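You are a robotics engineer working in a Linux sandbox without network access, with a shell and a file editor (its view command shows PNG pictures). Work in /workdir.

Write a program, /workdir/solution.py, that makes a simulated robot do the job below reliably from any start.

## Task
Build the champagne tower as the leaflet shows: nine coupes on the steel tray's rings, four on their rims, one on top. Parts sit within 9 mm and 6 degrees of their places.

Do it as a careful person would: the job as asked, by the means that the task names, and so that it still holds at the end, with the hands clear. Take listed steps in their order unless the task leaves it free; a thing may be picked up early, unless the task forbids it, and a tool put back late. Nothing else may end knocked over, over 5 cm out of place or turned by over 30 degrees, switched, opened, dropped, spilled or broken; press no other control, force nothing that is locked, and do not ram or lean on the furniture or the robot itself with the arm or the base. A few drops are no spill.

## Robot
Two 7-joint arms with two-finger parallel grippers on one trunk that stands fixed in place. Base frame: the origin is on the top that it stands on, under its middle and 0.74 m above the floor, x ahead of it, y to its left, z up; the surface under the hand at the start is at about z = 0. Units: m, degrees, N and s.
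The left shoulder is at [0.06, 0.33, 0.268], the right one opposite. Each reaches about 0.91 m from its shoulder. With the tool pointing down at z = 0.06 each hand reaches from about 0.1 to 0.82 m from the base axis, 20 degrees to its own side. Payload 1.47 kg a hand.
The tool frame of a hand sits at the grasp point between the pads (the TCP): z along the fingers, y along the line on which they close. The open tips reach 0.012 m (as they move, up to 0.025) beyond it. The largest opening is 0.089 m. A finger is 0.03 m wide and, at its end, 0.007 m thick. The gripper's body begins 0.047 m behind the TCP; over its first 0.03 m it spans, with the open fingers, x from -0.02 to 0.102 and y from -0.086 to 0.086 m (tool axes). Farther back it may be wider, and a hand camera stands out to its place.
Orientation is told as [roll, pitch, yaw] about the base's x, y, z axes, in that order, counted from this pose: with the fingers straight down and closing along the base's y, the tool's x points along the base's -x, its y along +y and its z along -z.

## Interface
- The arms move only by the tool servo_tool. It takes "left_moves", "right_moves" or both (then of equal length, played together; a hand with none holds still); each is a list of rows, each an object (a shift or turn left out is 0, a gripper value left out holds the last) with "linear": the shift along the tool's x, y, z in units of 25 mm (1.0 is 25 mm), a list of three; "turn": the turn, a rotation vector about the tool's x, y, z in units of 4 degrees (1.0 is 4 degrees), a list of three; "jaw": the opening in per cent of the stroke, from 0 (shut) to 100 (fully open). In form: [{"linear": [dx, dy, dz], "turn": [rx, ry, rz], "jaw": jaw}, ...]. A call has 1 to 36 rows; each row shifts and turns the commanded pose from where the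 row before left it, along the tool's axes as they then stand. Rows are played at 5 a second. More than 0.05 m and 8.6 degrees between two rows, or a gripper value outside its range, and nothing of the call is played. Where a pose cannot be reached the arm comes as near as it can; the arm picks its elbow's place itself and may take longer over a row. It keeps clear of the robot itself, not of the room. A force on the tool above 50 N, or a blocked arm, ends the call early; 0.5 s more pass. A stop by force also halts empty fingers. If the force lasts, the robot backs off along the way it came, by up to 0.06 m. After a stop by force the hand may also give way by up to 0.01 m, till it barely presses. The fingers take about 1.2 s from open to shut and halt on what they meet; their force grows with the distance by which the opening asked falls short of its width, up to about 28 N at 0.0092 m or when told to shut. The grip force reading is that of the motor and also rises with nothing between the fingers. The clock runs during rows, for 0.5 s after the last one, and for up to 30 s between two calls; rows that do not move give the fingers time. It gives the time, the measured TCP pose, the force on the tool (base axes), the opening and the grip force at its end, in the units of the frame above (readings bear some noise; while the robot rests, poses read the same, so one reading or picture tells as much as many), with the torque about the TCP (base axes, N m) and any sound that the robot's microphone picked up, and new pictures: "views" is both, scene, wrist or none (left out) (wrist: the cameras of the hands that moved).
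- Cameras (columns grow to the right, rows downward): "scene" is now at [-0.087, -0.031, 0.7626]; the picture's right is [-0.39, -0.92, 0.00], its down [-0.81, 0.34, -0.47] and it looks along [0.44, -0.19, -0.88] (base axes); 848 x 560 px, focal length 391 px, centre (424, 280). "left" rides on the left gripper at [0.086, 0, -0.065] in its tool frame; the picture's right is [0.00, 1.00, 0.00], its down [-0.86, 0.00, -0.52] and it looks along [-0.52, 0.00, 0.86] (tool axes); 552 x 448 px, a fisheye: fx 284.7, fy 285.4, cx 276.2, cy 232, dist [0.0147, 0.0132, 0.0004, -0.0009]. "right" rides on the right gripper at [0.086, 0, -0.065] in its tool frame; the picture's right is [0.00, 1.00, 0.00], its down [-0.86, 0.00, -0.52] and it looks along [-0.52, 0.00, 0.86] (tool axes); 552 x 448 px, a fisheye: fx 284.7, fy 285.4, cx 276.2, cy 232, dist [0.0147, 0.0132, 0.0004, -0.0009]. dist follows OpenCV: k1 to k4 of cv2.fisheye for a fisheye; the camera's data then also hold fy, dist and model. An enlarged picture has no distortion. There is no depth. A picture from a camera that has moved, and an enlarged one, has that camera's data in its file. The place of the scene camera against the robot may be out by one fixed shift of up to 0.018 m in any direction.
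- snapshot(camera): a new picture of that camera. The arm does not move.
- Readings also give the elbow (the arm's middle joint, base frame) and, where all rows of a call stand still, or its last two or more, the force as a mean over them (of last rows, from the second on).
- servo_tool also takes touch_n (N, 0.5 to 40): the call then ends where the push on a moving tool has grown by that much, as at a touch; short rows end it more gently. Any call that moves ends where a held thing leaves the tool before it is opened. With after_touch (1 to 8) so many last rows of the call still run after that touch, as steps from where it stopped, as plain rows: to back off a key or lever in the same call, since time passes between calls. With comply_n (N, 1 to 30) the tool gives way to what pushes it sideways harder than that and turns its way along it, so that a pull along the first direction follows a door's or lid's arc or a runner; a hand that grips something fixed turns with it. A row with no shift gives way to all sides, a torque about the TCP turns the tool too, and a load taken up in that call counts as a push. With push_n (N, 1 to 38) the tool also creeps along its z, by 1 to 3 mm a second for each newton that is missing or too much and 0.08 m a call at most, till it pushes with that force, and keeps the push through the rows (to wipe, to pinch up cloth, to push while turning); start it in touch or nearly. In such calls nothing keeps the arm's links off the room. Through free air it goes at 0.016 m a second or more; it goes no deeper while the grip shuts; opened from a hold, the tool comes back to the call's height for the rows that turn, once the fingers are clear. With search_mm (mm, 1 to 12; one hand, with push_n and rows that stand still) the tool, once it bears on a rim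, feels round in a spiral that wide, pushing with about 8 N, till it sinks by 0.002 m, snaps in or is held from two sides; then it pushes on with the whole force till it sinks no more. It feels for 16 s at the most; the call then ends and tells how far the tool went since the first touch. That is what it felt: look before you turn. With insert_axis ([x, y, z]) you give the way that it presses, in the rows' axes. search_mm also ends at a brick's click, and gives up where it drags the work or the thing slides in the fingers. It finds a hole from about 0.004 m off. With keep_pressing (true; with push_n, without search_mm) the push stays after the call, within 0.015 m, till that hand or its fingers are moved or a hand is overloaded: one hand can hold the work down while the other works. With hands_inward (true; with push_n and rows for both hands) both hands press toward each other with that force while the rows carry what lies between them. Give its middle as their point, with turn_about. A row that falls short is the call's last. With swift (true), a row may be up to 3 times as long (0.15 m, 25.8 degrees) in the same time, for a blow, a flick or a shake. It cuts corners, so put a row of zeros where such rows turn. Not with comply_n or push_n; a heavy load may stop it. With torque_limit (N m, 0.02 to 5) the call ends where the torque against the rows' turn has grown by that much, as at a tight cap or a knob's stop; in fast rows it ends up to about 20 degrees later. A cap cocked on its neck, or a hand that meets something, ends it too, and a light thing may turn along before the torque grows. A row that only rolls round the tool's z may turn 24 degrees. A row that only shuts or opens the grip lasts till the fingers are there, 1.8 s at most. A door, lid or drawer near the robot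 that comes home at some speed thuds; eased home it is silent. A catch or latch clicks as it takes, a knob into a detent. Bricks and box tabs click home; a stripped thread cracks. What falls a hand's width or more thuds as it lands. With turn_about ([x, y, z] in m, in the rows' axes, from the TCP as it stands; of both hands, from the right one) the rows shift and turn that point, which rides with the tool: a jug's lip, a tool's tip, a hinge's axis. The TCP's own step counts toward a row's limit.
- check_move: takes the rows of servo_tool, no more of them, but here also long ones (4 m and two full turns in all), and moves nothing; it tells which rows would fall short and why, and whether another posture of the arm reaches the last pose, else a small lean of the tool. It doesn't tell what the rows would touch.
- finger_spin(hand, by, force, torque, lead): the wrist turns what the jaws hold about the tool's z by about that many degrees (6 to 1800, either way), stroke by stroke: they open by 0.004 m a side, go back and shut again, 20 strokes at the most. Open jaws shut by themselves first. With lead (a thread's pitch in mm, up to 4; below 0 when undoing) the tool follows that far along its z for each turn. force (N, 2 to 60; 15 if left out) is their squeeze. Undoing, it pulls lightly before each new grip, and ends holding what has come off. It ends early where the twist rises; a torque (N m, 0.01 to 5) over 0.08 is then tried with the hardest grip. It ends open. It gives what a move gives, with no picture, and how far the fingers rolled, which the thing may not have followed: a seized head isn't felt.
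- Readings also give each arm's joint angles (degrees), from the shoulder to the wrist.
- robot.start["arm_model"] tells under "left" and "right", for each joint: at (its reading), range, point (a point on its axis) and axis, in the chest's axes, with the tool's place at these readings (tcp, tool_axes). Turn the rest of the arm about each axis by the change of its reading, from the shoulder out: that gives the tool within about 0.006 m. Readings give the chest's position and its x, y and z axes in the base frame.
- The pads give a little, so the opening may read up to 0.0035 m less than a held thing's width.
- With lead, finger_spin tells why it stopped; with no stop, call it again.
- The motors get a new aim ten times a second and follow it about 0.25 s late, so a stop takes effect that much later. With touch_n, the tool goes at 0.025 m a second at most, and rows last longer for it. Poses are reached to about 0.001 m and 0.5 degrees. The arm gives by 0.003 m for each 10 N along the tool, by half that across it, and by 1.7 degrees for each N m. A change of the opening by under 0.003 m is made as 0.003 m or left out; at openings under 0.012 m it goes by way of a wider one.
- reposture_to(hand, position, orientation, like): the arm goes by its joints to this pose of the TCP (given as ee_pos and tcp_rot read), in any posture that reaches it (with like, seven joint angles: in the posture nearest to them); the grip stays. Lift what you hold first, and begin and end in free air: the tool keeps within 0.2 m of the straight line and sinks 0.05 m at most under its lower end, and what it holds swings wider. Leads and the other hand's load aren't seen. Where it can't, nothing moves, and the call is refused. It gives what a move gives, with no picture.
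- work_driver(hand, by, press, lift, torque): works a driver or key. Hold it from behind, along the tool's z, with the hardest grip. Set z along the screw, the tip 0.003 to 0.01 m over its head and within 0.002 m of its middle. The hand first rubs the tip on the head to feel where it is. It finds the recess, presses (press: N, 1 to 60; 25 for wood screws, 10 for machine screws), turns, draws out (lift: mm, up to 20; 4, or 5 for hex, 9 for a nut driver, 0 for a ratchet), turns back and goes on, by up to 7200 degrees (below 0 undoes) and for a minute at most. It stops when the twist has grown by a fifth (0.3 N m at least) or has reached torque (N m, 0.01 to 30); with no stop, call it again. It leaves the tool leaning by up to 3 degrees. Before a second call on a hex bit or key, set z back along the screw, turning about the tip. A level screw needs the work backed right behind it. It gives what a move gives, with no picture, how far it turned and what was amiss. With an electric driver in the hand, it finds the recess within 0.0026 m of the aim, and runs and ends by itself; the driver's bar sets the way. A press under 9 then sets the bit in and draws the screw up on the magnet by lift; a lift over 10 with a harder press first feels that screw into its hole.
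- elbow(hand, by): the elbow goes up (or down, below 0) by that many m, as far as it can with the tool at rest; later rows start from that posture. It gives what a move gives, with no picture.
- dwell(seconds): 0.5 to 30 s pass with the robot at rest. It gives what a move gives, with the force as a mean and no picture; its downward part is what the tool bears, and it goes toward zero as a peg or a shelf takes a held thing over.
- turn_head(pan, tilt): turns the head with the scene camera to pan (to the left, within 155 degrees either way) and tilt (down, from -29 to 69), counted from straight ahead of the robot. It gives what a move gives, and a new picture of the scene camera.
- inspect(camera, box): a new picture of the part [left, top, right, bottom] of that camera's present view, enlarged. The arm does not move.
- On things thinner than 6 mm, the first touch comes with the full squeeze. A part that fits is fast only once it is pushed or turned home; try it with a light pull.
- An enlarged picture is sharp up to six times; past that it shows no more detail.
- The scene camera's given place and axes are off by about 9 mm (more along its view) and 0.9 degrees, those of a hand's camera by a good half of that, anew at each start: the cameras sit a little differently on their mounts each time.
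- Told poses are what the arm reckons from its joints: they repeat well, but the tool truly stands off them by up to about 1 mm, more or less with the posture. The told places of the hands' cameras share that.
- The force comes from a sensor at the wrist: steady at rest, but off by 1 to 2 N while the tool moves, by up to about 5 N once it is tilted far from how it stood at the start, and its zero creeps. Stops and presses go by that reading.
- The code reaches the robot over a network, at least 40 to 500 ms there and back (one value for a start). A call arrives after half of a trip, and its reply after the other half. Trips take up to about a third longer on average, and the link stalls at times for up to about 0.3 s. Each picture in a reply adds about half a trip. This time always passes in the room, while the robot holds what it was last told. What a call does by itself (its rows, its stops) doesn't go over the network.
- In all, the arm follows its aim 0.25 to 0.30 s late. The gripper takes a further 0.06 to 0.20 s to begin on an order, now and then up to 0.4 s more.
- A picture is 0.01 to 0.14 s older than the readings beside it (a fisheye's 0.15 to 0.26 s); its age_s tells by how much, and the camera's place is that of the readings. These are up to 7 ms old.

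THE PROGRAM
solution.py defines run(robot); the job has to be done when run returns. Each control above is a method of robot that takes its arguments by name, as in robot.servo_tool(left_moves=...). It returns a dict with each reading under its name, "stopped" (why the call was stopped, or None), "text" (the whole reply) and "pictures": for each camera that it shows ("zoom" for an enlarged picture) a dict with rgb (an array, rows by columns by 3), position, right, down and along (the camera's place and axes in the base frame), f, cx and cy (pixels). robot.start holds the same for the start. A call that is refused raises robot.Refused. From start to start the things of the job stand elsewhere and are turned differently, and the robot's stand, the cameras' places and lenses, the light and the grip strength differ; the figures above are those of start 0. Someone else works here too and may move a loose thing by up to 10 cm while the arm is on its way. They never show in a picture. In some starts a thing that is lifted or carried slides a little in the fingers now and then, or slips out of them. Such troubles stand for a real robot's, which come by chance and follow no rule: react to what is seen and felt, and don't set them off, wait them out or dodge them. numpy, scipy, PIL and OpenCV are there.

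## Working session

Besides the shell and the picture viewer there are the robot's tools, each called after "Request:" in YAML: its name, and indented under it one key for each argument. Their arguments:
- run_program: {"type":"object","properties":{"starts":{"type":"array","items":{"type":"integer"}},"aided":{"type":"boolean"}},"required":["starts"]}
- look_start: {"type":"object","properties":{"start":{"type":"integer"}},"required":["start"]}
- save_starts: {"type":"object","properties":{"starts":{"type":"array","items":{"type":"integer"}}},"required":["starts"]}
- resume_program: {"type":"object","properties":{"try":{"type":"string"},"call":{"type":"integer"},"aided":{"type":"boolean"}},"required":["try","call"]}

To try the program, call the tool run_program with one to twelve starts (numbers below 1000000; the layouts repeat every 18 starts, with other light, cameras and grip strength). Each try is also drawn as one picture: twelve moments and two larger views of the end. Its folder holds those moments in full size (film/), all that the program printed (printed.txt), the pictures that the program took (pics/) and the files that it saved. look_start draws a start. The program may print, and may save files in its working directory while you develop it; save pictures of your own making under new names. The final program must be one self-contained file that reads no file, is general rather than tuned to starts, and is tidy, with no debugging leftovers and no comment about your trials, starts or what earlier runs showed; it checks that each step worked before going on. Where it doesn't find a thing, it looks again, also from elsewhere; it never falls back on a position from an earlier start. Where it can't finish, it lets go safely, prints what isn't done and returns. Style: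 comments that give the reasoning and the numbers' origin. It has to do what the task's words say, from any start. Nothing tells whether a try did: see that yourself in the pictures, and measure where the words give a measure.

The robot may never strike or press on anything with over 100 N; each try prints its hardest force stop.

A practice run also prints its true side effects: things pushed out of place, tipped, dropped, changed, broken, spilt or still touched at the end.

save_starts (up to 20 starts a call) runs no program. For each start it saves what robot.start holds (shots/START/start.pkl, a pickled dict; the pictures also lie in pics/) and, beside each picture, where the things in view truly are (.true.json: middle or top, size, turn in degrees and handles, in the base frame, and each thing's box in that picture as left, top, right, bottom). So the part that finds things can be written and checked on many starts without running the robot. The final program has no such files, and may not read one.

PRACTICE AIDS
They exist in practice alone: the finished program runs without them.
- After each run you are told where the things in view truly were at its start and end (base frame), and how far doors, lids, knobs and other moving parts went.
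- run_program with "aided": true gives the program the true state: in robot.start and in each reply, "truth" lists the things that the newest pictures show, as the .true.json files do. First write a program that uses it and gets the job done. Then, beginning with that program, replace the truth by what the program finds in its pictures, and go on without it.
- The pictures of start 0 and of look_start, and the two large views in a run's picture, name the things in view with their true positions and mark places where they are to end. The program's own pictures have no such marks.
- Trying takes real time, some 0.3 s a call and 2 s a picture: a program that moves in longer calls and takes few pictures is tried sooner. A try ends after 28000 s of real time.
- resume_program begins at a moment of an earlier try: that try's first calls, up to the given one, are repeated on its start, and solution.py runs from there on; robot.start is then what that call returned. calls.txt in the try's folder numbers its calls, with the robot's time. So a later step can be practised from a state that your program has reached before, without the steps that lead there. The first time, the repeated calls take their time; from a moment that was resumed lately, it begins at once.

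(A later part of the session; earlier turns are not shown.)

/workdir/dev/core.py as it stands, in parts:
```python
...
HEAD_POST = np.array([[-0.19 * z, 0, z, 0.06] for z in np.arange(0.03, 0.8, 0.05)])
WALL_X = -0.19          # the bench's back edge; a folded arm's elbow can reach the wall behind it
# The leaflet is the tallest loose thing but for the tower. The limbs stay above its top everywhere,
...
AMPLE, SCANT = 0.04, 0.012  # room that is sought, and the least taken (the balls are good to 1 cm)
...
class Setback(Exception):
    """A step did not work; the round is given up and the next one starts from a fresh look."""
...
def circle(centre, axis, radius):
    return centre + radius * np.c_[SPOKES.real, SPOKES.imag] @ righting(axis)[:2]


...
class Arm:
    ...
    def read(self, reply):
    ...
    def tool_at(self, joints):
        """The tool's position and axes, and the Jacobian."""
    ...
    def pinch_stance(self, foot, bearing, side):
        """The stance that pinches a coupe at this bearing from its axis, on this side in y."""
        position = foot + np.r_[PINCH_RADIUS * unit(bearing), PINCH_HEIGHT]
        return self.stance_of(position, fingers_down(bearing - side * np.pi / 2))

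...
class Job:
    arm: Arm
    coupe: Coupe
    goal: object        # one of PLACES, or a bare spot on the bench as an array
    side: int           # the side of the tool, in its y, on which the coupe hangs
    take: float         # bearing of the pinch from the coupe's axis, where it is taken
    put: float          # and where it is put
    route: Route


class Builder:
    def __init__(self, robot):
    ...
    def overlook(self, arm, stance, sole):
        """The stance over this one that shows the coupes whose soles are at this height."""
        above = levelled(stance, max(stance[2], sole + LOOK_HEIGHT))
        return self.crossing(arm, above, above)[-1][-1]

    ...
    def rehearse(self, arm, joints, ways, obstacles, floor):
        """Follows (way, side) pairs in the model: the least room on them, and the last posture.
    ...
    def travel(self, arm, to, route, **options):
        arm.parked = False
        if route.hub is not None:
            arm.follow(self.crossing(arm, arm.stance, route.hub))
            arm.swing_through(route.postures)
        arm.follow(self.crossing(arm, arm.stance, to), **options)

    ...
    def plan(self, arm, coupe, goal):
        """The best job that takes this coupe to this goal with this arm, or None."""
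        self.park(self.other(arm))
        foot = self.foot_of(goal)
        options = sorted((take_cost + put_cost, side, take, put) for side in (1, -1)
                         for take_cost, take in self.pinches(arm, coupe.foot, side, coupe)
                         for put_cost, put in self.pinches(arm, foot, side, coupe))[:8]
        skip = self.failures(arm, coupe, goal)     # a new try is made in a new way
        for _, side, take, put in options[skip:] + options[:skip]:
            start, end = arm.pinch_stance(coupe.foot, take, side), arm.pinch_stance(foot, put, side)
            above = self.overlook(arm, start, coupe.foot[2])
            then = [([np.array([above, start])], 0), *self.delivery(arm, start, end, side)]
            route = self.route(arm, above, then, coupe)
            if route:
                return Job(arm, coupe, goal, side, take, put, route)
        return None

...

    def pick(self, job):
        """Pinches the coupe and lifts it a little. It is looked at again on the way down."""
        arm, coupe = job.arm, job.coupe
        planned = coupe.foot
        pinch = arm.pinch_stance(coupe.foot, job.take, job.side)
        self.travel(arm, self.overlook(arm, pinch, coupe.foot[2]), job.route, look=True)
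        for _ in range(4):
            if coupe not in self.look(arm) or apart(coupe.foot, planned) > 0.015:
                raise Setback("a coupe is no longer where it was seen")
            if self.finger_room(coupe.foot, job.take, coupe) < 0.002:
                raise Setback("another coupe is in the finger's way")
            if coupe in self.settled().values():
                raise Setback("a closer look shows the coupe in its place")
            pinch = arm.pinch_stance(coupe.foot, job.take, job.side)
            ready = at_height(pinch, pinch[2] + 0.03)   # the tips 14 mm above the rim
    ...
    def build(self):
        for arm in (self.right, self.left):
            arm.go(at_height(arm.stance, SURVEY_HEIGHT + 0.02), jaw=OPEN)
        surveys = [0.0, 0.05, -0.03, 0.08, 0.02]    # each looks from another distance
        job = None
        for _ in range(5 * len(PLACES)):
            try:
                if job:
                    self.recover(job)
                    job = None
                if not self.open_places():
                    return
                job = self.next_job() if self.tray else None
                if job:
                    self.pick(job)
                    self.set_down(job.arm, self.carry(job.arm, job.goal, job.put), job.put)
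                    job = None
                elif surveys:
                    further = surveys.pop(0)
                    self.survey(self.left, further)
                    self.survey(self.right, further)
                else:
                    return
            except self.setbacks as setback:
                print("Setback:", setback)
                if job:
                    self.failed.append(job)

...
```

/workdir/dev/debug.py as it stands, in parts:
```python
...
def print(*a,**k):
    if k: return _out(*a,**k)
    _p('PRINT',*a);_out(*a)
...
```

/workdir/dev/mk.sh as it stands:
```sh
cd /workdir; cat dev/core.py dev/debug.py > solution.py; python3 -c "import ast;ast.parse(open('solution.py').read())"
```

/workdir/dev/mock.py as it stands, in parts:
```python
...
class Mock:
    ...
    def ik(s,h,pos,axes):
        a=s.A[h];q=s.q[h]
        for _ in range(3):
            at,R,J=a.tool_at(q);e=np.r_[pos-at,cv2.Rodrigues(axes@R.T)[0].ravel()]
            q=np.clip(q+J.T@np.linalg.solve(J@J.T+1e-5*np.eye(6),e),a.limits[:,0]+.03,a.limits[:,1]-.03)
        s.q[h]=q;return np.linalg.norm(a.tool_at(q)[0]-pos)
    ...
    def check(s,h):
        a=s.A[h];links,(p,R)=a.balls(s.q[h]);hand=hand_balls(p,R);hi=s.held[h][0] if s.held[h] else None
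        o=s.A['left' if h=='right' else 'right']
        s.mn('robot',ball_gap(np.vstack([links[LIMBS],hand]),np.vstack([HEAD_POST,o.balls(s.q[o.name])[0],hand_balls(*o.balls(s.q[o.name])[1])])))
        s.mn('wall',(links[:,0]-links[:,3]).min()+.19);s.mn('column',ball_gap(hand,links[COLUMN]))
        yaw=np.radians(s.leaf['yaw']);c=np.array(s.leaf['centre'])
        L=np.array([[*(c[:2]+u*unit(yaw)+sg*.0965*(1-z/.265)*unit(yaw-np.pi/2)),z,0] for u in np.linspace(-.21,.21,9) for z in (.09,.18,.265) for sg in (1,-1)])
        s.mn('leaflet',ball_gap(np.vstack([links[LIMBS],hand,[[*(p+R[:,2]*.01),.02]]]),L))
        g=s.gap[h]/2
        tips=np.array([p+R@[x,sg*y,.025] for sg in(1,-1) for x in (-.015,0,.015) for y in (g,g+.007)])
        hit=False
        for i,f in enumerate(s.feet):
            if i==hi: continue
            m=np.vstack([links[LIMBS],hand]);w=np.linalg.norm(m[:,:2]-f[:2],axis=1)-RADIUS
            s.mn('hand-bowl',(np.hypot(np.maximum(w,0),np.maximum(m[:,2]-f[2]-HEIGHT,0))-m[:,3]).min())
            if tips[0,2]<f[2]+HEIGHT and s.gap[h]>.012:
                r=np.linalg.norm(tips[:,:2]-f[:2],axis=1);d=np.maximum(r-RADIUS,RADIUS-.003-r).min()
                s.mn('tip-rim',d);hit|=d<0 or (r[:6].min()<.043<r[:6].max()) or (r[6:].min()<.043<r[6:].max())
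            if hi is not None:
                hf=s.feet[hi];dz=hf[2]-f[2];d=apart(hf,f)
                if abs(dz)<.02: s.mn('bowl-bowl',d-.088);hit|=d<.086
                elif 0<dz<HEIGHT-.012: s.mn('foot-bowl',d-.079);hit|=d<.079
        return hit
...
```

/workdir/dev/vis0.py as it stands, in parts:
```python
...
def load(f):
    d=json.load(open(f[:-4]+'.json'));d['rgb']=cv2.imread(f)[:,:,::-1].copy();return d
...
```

```bash
cd /workdir/runs; grep -B9 -A12 "no longer" 009_start33/dbg.txt | cut -c1-200; python3 - <<'E'
import re,numpy as np
for r in ('36','33','29','24'):
    L=open(f'/workdir/runs/009_start{r}/dbg.txt').read().split('\n')
    G=[]
    for l in L:
        if 'GRIP' in l:
            a=[np.array(x.split(),float) for x in re.findall(r'\[([^\]]*)\]',l)]
            G.append(np.r_[a[0],a[1],a[3],float(re.search(r'tilt (\S+)',l)[1])])
    G=np.array(G);np.set_printoptions(precision=1,suppress=True,linewidth=200)
    print(r,len(G),'min',G.min(0),'max',G.max(0))
    print('  ',[l[:90] for l in L if 'SURVEY' in l])
E
```

```text
PLAN right [ 0.1999 -0.4894  0.    ] (0, 1.0, -1.0) 0.3s (1, 345, 90, True, 9)
#95 327.3 w998 servo r n=8 [0.4117, -0.0496, 0.2628] [0.0, 0.5, -165.0] F [-0.2, 0.3, -0.4] gap 0.0195 [75, -6, -35, 117, -4, 68, 27] 
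#96 328.8 w1001 repos r n=0 [0.4115, -0.0494, 0.2625] [0.0, 0.5, -165.0] F [-0.1, 0.2, -0.2] gap 0.0195 [46, -5, -7, 117, -1, 68, 24] 
#97 330.3 w1005 repos r n=0 [0.4115, -0.0494, 0.2628] [0.0, 0.5, -165.0] F [0.2, 0.5, -0.3] gap 0.0195 [21, -6, 17, 117, 2, 68, 22] 
#98 331.8 w1009 repos r n=0 [0.4114, -0.0491, 0.2626] [-0.1, 0.5, -165.0] F [-0.3, 0.4, -0.2] gap 0.0195 [-13, -8, 49, 117, 7, 68, 18] 
#99 337.1 w1025 servo r n=23 [0.2388, -0.4999, 0.2613] [-0.2, 0.1, 75.2] F [0.0, 0.6, -0.2] gap 0.0195 [-56, -48, 9, 150, 7, 78, 54] PIC
  LOOK seen 3 known 14 (array([ 0.1995, -0.4892,  0.    ]), 'true err [-0.5 -0.2  0.5] tilt 0') 0.2s
#100 339.7 w1035 servo r n=8 [0.2381, -0.4995, 0.1498] [0.0, 0.0, 74.6] F [-0.4, 0.5, -0.2] gap 0.0195 [-54, -43, 11, 166, 9, 57, 54] PIC
  LOOK seen 2 known 14 (array([ 0.2537, -0.5226,  0.    ]), 'true err [-0.3 -0.6  0.5] tilt 0') 0.1s
PRINT Setback: a coupe is no longer where it was seen
#101 342.6 w1045 servo r n=10 [0.2384, -0.4996, 0.2599] [0.0, 0.1, 74.6] F [-0.4, 0.6, -0.3] gap 0.0195 [-56, -48, 9, 150, 7, 78, 54] PIC
  LOOK seen 3 known 14 (array([ 0.2536, -0.5227,  0.    ]), 'true err [-0.4 -0.7  0.5] tilt 0') 0.2s
PLAN right [0.1887 0.019  0.    ] (0, 1.0, -1.0) 0.1s (1, 165, 90, False, 0)
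#102 349.9 w1064 servo r n=31 [0.1479, 0.0292, 0.2607] [0.0, -0.2, -104.8] F [-0.1, 0.6, -0.3] gap 0.0195 [20, -32, 47, 131, 24, 74, -20] PIC
  LOOK seen 6 known 14 (array([0.1885, 0.0195, 0.    ]), 'true err [0.5 0.5 0.5] tilt 0') 0.7s
#103 353.0 w1075 servo r n=8 [0.1488, 0.0306, 0.1501] [0.0, 0.1, -104.8] F [0.1, 0.5, 0.1] gap 0.0195 [17, -24, 58, 143, 25, 53, -19] PIC
  LOOK seen 1 known 14 (array([0.1886, 0.0196, 0.    ]), 'true err [0.6 0.6 0.5] tilt 0') 0.2s
#104 356.4 w1083 servo r n=12 [0.1496, 0.0304, 0.1197] [0.0, 0.1, -104.8] F [-0.3, 0.7, -0.1] gap 0.0195 [14, -19, 62, 146, 23, 46, -17] 
#105 359.6 w1100 servo r n=10 [0.1492, 0.0302, 0.1315] [-0.1, 0.1, -105.3] F [-0.2, 0.5, -1.6] gap 0.0056 [15, -21, 60, 145, 24, 49, -18] PIC
  GRIP [-0.  40.4 10.6] [ 0.3 -0. ] foot [0.1878 0.0191 0.0121] true err [-0.   0.3  0.6] tilt 0 0.1s
#106 365.1 w1123 servo r n=23 [0.4289, -0.301, 0.2631] [-0.1, 0.2, -180.0] F [0.1, 0.6, -1.5] gap 0.0056 [-19, -22, 20, 132, 8, 69, -3] PIC
  GRIP [ 0.5 40.4 10.2] [ 0. -0.] foot [ 0.4297 -0.3413  0.1441] true err [ 1.6 -0.3  0.6] tilt 0 0.4s
36 40 min [ -2.1 -40.3  10.6  -0.6  -0.1  -2.2  -1.8  -1.8   0. ] max [ 2.8 41.1 12.8  1.2  0.1  1.1  1.3  1.2  1. ]
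   ['SURVEY left [ 0.0016 -0.0068  0.0106  0.0023 -0.0023  0.0017] None 7 3.5s', 'SURVEY right [ 0.0001  0.0019  0.0087  0.0037  0.0016 -0.0046] (np.complex128(0.3340053458']
33 40 min [ -2.  -40.3   9.7  -1.3  -0.1  -2.5  -2.3  -0.6   0. ] max [ 2.4 41.  12.5  2.4  0.1  1.9  1.9  2.2  1. ]
   ['SURVEY left [ 0.0032 -0.0015 -0.0022  0.002  -0.0057 -0.0011] None 7 3.4s', 'SURVEY right [ 0.0014  0.0017 -0.0067  0.      0.007  -0.0032] (np.complex128(0.3354556262']
29 40 min [ -1.7 -40.9  10.5  -1.   -0.1  -1.5  -0.7  -1.4   0. ] max [ 2.2 40.6 12.9  1.2  0.1  1.5  1.7  1.1  1. ]
   ['SURVEY left [ 0.0014  0.0025  0.0127  0.0012 -0.0003 -0.002 ] None 7 3.3s', 'SURVEY right [ 0.0017 -0.0022  0.0129  0.0057 -0.0008 -0.0055] (np.complex128(0.3343571487']
24 40 min [ -1.7 -40.8  10.4  -1.   -0.1  -0.8  -2.   -1.    0. ] max [ 1.5 40.7 16.3  1.4  0.1  1.6  1.2  1.5  1. ]
   ['SURVEY left [-0.0025 -0.0025  0.0048 -0.0019  0.0032 -0.0052] None 7 3.9s', 'SURVEY right [ 0.0094 -0.0056  0.011  -0.0032 -0.0033 -0.0009] (np.complex128(0.3352651290']
```

```bash
cd /workdir; ls shots; cat > /tmp/wall.py <<'E'
import pickle,numpy as np,cv2,os
ims=[]
for s in range(18):
    st=pickle.load(open(f'/workdir/shots/{s}/start.pkl','rb'));p=st['pictures']['scene']
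    im=np.ascontiguousarray(p['rgb'][:,:,::-1]);im=(255*(im/255.)**.6).astype(np.uint8)
    A=np.array([p['right'],p['down'],p['along']]).T
    for x,c in ((-.2,(0,0,255)),(-.15,(0,255,255))):
        for y in np.arange(-.9,.4,.05):
            r=(np.array([x,y,0])-p['position'])@A
            u=r[:2]/r[2]*p['f']+[p['cx'],p['cy']]
            cv2.circle(im,tuple(u.round().astype(int)),2,c,-1)
    im=im[280:,400:].copy();cv2.putText(im,str(s),(5,20),0,.7,(255,255,255),2)
    ims.append(cv2.resize(im,None,fx=.85,fy=.85,interpolation=cv2.INTER_AREA))
ims+= [ims[0]*0]*2
cv2.imwrite('/tmp/wall.png',np.vstack([np.hstack(ims[i:i+4]) for i in range(0,20,4)]))
E
python3 /tmp/wall.py
```

```text
0
1
10
11
12
13
14
15
16
17
2
3
4
5
6
7
8
9
```

View /tmp/wall.png

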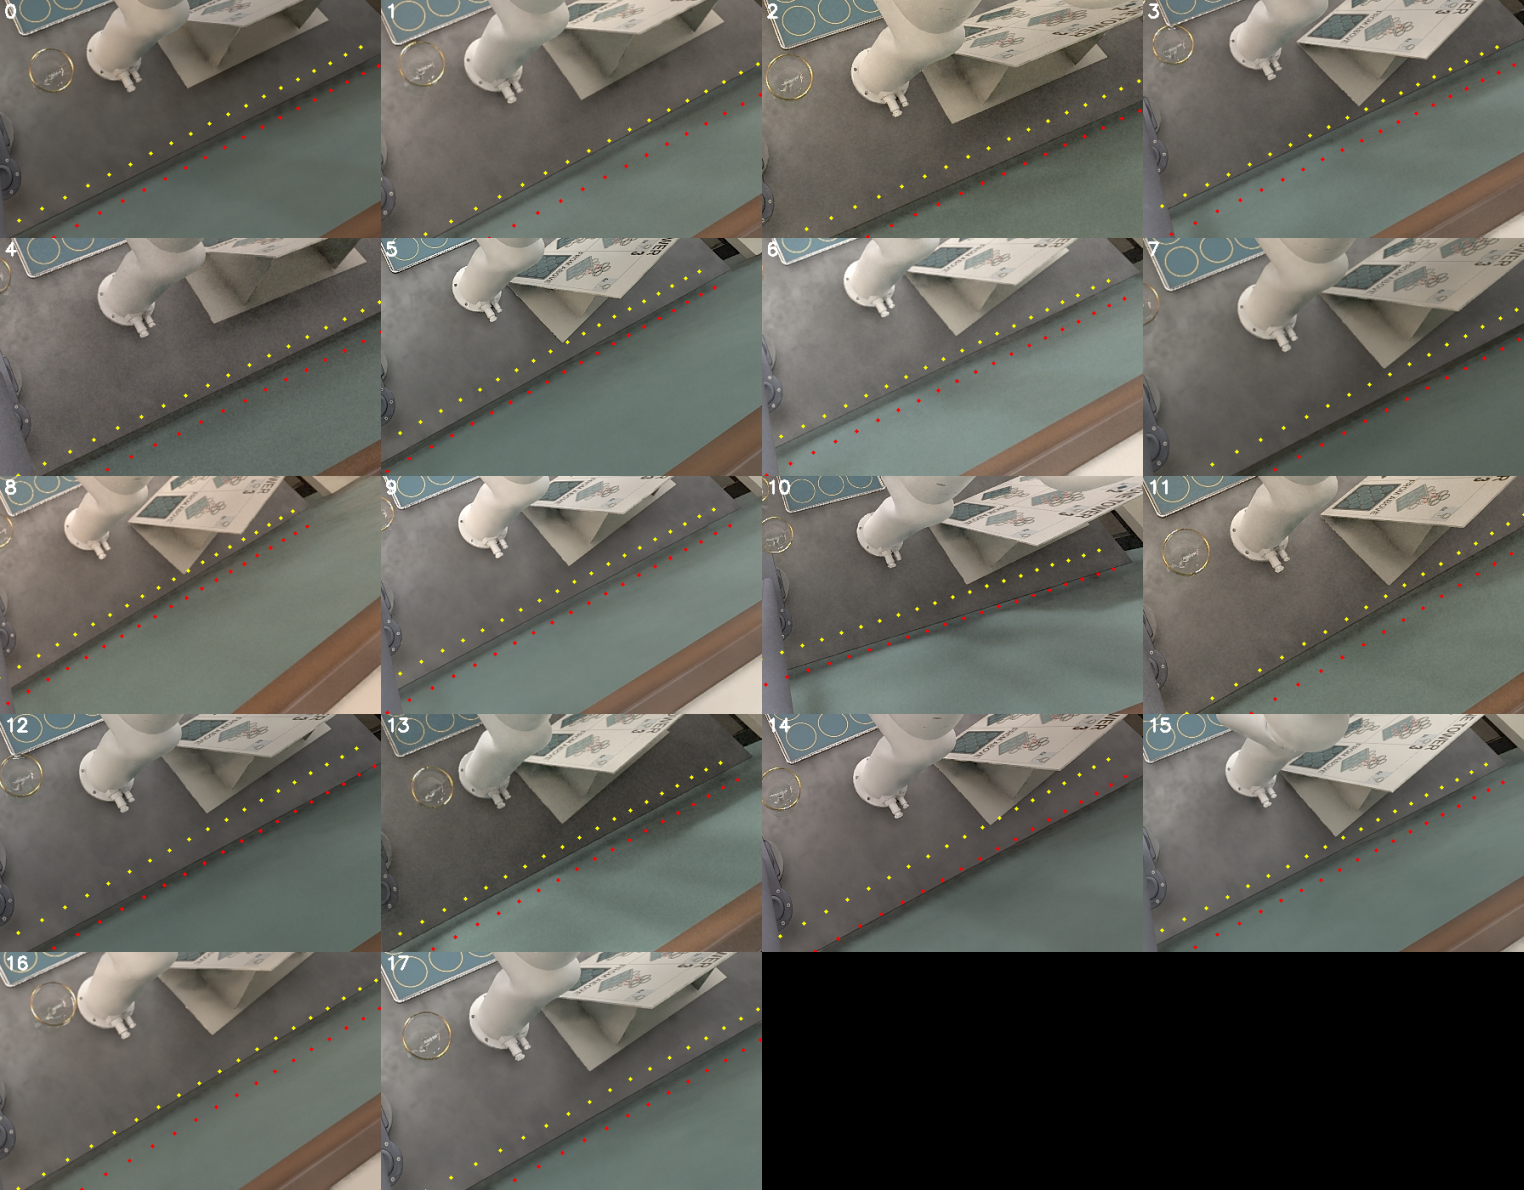

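```bash
cd /workdir; cat > /tmp/wall2.py <<'E'
import pickle,numpy as np,cv2,os
ims=[]
X=np.arange(.16,-.26,-.001);Y=np.arange(-.22,-.42,-.001)
G=np.stack(np.broadcast_arrays(X[:,None],Y[None],0.),-1)
for s in range(18):
    st=pickle.load(open(f'/workdir/shots/{s}/start.pkl','rb'));p=st['pictures']['scene']
    im=np.ascontiguousarray(p['rgb'][:,:,::-1]);im=(255*(im/255.)**.6).astype(np.uint8)
    A=np.array([p['right'],p['down'],p['along']]).T
    r=(G-p['position'])@A;u=(r[...,:2]/r[...,2:]*p['f']+[p['cx'],p['cy']]).astype(np.float32)
    t=cv2.remap(im,u[...,0],u[...,1],cv2.INTER_CUBIC)
    cv2.circle(t,(110,100),63,(0,0,255),1)
    for x in np.arange(-.14,-.225,-.02): cv2.line(t,(0,round((.16-x)*1000)),(25,round((.16-x)*1000)),(0,255,255),1)
    cv2.putText(t,str(s),(5,250),0,.7,(255,255,255),2);ims.append(t)
cv2.imwrite('/tmp/wall.png',np.vstack([np.hstack(ims[i:i+9]) for i in (0,9)]))
E
python3 /tmp/wall2.py
```

```text
(no output)
```

View /tmp/wall.png

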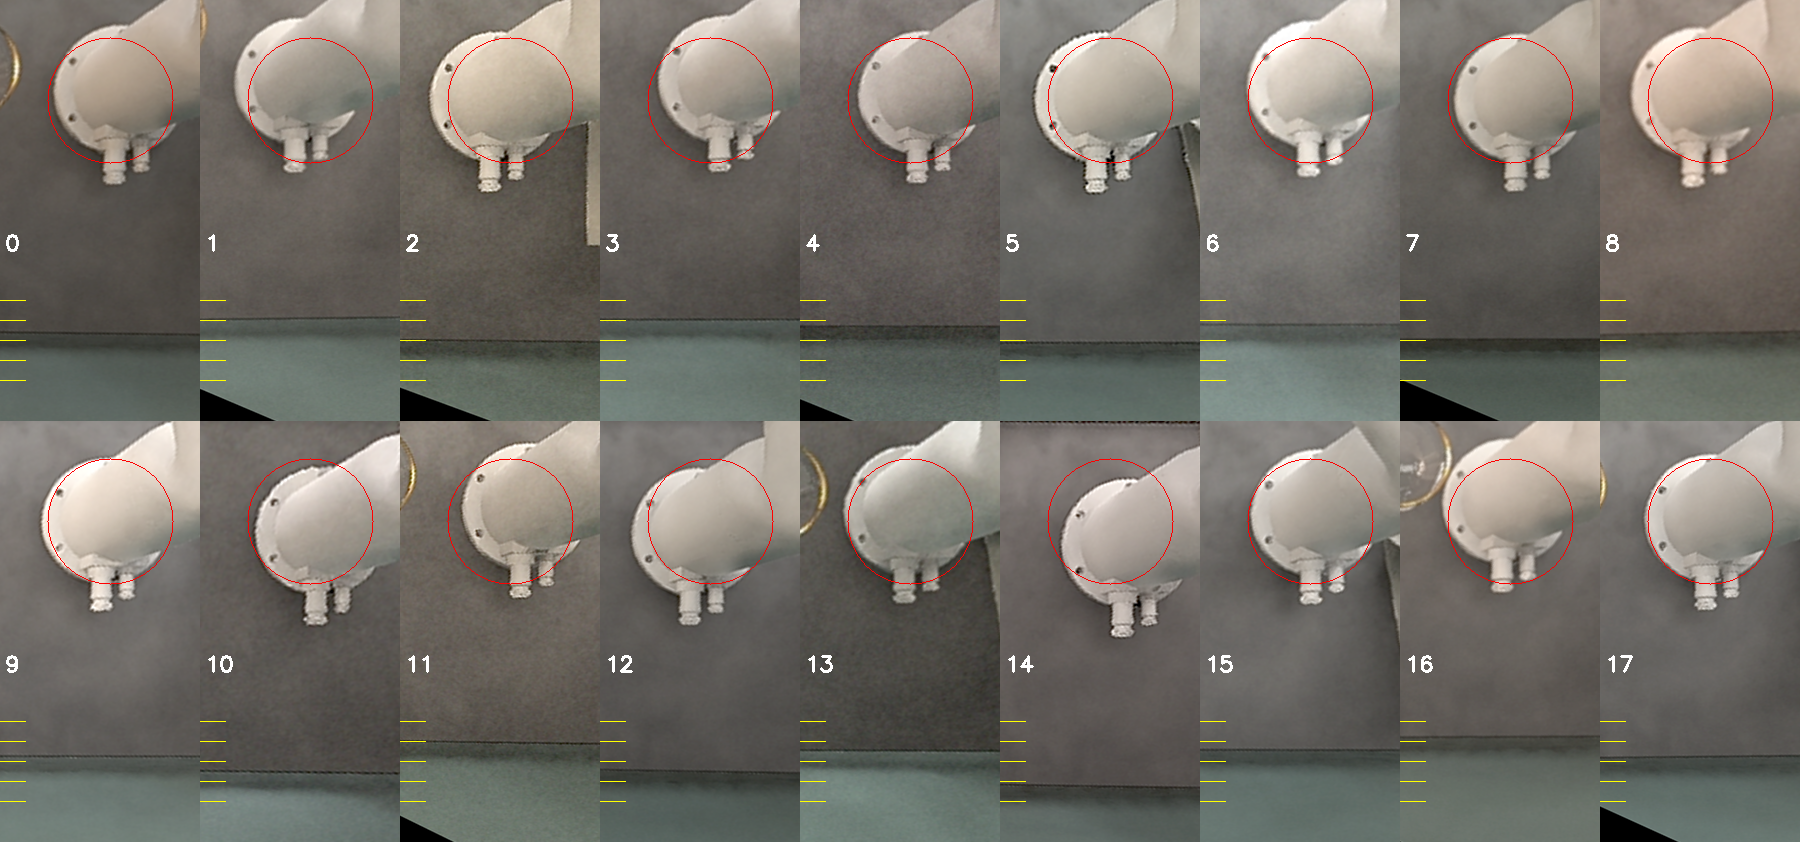

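```bash
cd /workdir; python3 - <<'E'
s=open('dev/core.py').read()
def rep(a,b):
    global s
    assert s.count(a)==1,(s.count(a),a)
    s=s.replace(a,b)
rep("WALL_X = -0.19 ","WALL_X = -0.178")
rep("""    put: float          # and where it is put
    route: Route
""","""    put: float          # and where it is put
    above: np.ndarray   # the stance over the coupe,
    route: Route        # the route there,
    then: list          # and the ways from there on, for a rehearsal
""")
rep("return Job(arm, coupe, goal, side, take, put, route)","return Job(arm, coupe, goal, side, take, put, above, route, then)")
rep('''    def pick(self, job):
        """Pinches the coupe and lifts it a little. It is looked at again on the way down."""
        arm, coupe = job.arm, job.coupe
        planned = coupe.foot
        pinch = arm.pinch_stance(coupe.foot, job.take, job.side)
        self.travel(arm, self.overlook(arm, pinch, coupe.foot[2]), job.route, look=True)
''','''    def approach(self, job):
        """Brings the hand over the coupe. After a long move the elbow can be some cm from where it
        was foreseen, so what follows is rehearsed again from the posture that the arm truly has."""
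        arm, route = job.arm, job.route
        for _ in range(3):
            self.travel(arm, job.above, route, look=True)
            obstacles = self.obstacles(arm, job.coupe)
            if self.rehearse(arm, arm.joints, job.then, obstacles, SCANT)[0] >= SCANT:
                return
            route = self.route(arm, job.above, job.then, job.coupe)
            if route is None or route.hub is None:
                break
        raise Setback(f"the {arm.name} arm has too little room for this move")

    def pick(self, job):
        """Pinches the coupe and lifts it a little. It is looked at again on the way down."""
        arm, coupe = job.arm, job.coupe
        planned = coupe.foot
''')
rep("""                    self.pick(job)
""","""                    self.approach(job)
                    self.pick(job)
""")
open('dev/core.py','w').write(s)
m=open('dev/mock.py').read()
m=m.replace(".min()+.19)",".min()+.178)")
# the real servo's posture strays on long moves
m=m.replace("        s.t+=.8\n","""        s.t+=.8
        if len(rows)>14 and not touch_n and not stopped:
            s.q[h]=s.q[h]+np.linalg.svd(a.tool_at(s.q[h])[2])[2][6]*s.rng.normal(0,.07);s.ik(h,*s.cmd[h]);s.check(h)
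""")
open('dev/mock.py','w').write(m)
E
grep -n "WALL_X" dev/core.py; export OMP_NUM_THREADS=1 OPENBLAS_NUM_THREADS=1; time python3 dev/mock.py "range(18)" "[1]" > /tmp/m1.txt; cut -c1-150 /tmp/m1.txt | sed 's/hand-bowl.*//'
```

```text
56:WALL_X = -0.178         # the bench's back edge; a folded arm's elbow can reach the wall behind it
128:    to_room = np.min([to_bowls, to_leaflet, balls[:, 0] - WALL_X], axis=0) - balls[:, 3]
L0 s1 OK  err 1.7 t 635 calls 203 pics 93 sw 34 moved 0 cpu 56 plan 0.6 l0 l0 l0 r0 r0 r0 r0 r0 r0 r1 r1 r1 r1 r2
   robot:28 wall:21 column:94 leaflet:38 
L1 s1 OK  err 1.7 t 620 calls 195 pics 93 sw 25 moved 0 cpu 56 plan 0.5 l0 l0 l0 r0 r0 r0 r0 r0 r0 r1 r1 r1 r1 r2
   robot:24 wall:24 column:90 leaflet:27 
L2 s1 OK  err 1.8 t 632 calls 200 pics 93 sw 27 moved 0 cpu 60 plan 2.0 l0 l0 l0 r0 r0 r0 r0 r0 r0 r1 r1 r1 r1 r2
   robot:34 wall:14 column:97 leaflet:36 
L3 s1 OK  err 1.7 t 616 calls 194 pics 93 sw 28 moved 0 cpu 58 plan 0.5 l0 l0 l0 r0 r0 r0 r0 r0 r0 r1 r1 r1 r1 r2
   robot:31 wall:16 column:97 leaflet:28 
L4 s1 OK  err 1.8 t 639 calls 204 pics 93 sw 31 moved 0 cpu 55 plan 0.7 l0 l0 l0 r0 r0 r0 r0 r0 r0 r1 r1 r1 r1 r2
   robot:2 wall:21 column:54 leaflet:64 
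L5 s1 OK  err 1.7 t 625 calls 199 pics 93 sw 29 moved 0 cpu 55 plan 0.5 l0 l0 r0 r0 r0 r0 r0 r0 r0 r1 r1 r1 r1 r2
   robot:15 wall:22 column:89 leaflet:28 
L6 s1 OK  err 1.9 t 639 calls 206 pics 93 sw 31 moved 0 cpu 55 plan 0.7 l0 l0 r0 r0 r0 r0 r0 r0 r0 r1 r1 r1 r1 r2
   robot:23 wall:28 column:72 leaflet:28 
L7 s1 OK  err 1.8 t 608 calls 188 pics 92 sw 20 moved 0 cpu 52 plan 0.5 l0 l0 r0 r0 r0 r0 r0 r0 r0 r1 r1 r1 r1 r2
   robot:22 wall:10 column:88 leaflet:34 
L8 s1 OK  err 0.9 t 607 calls 187 pics 92 sw 23 moved 0 cpu 57 plan 3.9 l0 r0 r0 r0 r0 r0 r0 r0 r0 r1 r1 r1 r1 r2
   robot:14 wall:16 column:89 leaflet:19 
   #187 short [  81.   13. -109.   79.   14.  102.  -56.] [ 0.4919 -0.4392  0.4577]
   #187 Setback: the right hand fell short of its aim
L9 s1 OK  err 1.9 t 626 calls 196 pics 94 sw 26 moved 0 cpu 60 plan 4.1 l0 l0 l0 r0 r0 r0 r0 r0 r0 r1 r1 r1 r1 r2
   robot:28 wall:16 column:54 leaflet:37 
L10 s1 OK  err 0.8 t 618 calls 197 pics 92 sw 29 moved 0 cpu 55 plan 1.1 l0 l0 l0 r0 r0 r0 r0 r0 r0 r1 r1 r1 r1 r2
   robot:44 wall:20 column:109 leaflet:36 
L11 s1 OK  err 1.8 t 630 calls 195 pics 95 sw 23 moved 0 cpu 55 plan 0.7 l0 l0 r0 r0 r0 r0 r0 r0 r0 r1 r1 r1 r1 r2
   robot:17 wall:18 column:90 leaflet:36 
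L12 s1 OK  err 1.9 t 634 calls 201 pics 93 sw 29 moved 0 cpu 52 plan 0.5 l0 l0 l0 r0 r0 r0 r0 r0 r0 r1 r1 r1 r1 r2
   robot:17 wall:20 column:74 leaflet:31 
L13 s1 OK  err 1.8 t 639 calls 201 pics 95 sw 24 moved 0 cpu 54 plan 2.3 l0 l0 l0 r0 r0 r0 r0 r0 r0 r1 r1 r1 r1 r2
   robot:21 wall:14 column:94 leaflet:34 
L14 s1 OK  err 1.7 t 628 calls 198 pics 95 sw 25 moved 0 cpu 56 plan 3.7 l0 r0 r0 r0 r0 r0 r0 r0 r0 r1 r1 r1 r1 r2
   robot:24 wall:15 column:93 leaflet:34 
L15 s1 OK  err 1.6 t 625 calls 198 pics 93 sw 25 moved 0 cpu 53 plan 0.5 l0 l0 r0 r0 r0 r0 r0 r0 r0 r1 r1 r1 r1 r2
   robot:44 wall:22 column:106 leaflet:29 
L16 s1 OK  err 1.7 t 621 calls 196 pics 93 sw 28 moved 0 cpu 48 plan 0.4 l0 l0 r0 r0 r0 r0 r0 r0 r0 r1 r1 r1 r1 r2
   robot:19 wall:31 column:86 leaflet:25 
L17 s1 OK  err 0.3 t 602 calls 188 pics 92 sw 24 moved 0 cpu 47 plan 0.4 l0 l0 l0 r0 r0 r0 r0 r0 r0 r1 r1 r1 r1 r2
   robot:28 wall:13 column:94 leaflet:23 
real	8m16.605s
user	16m11.714s
sys	0m11.784s
```

```bash
cd /workdir; cp dev/core.py dev/core_v3.py; bash dev/mk.sh
```

```text
(no output)
```

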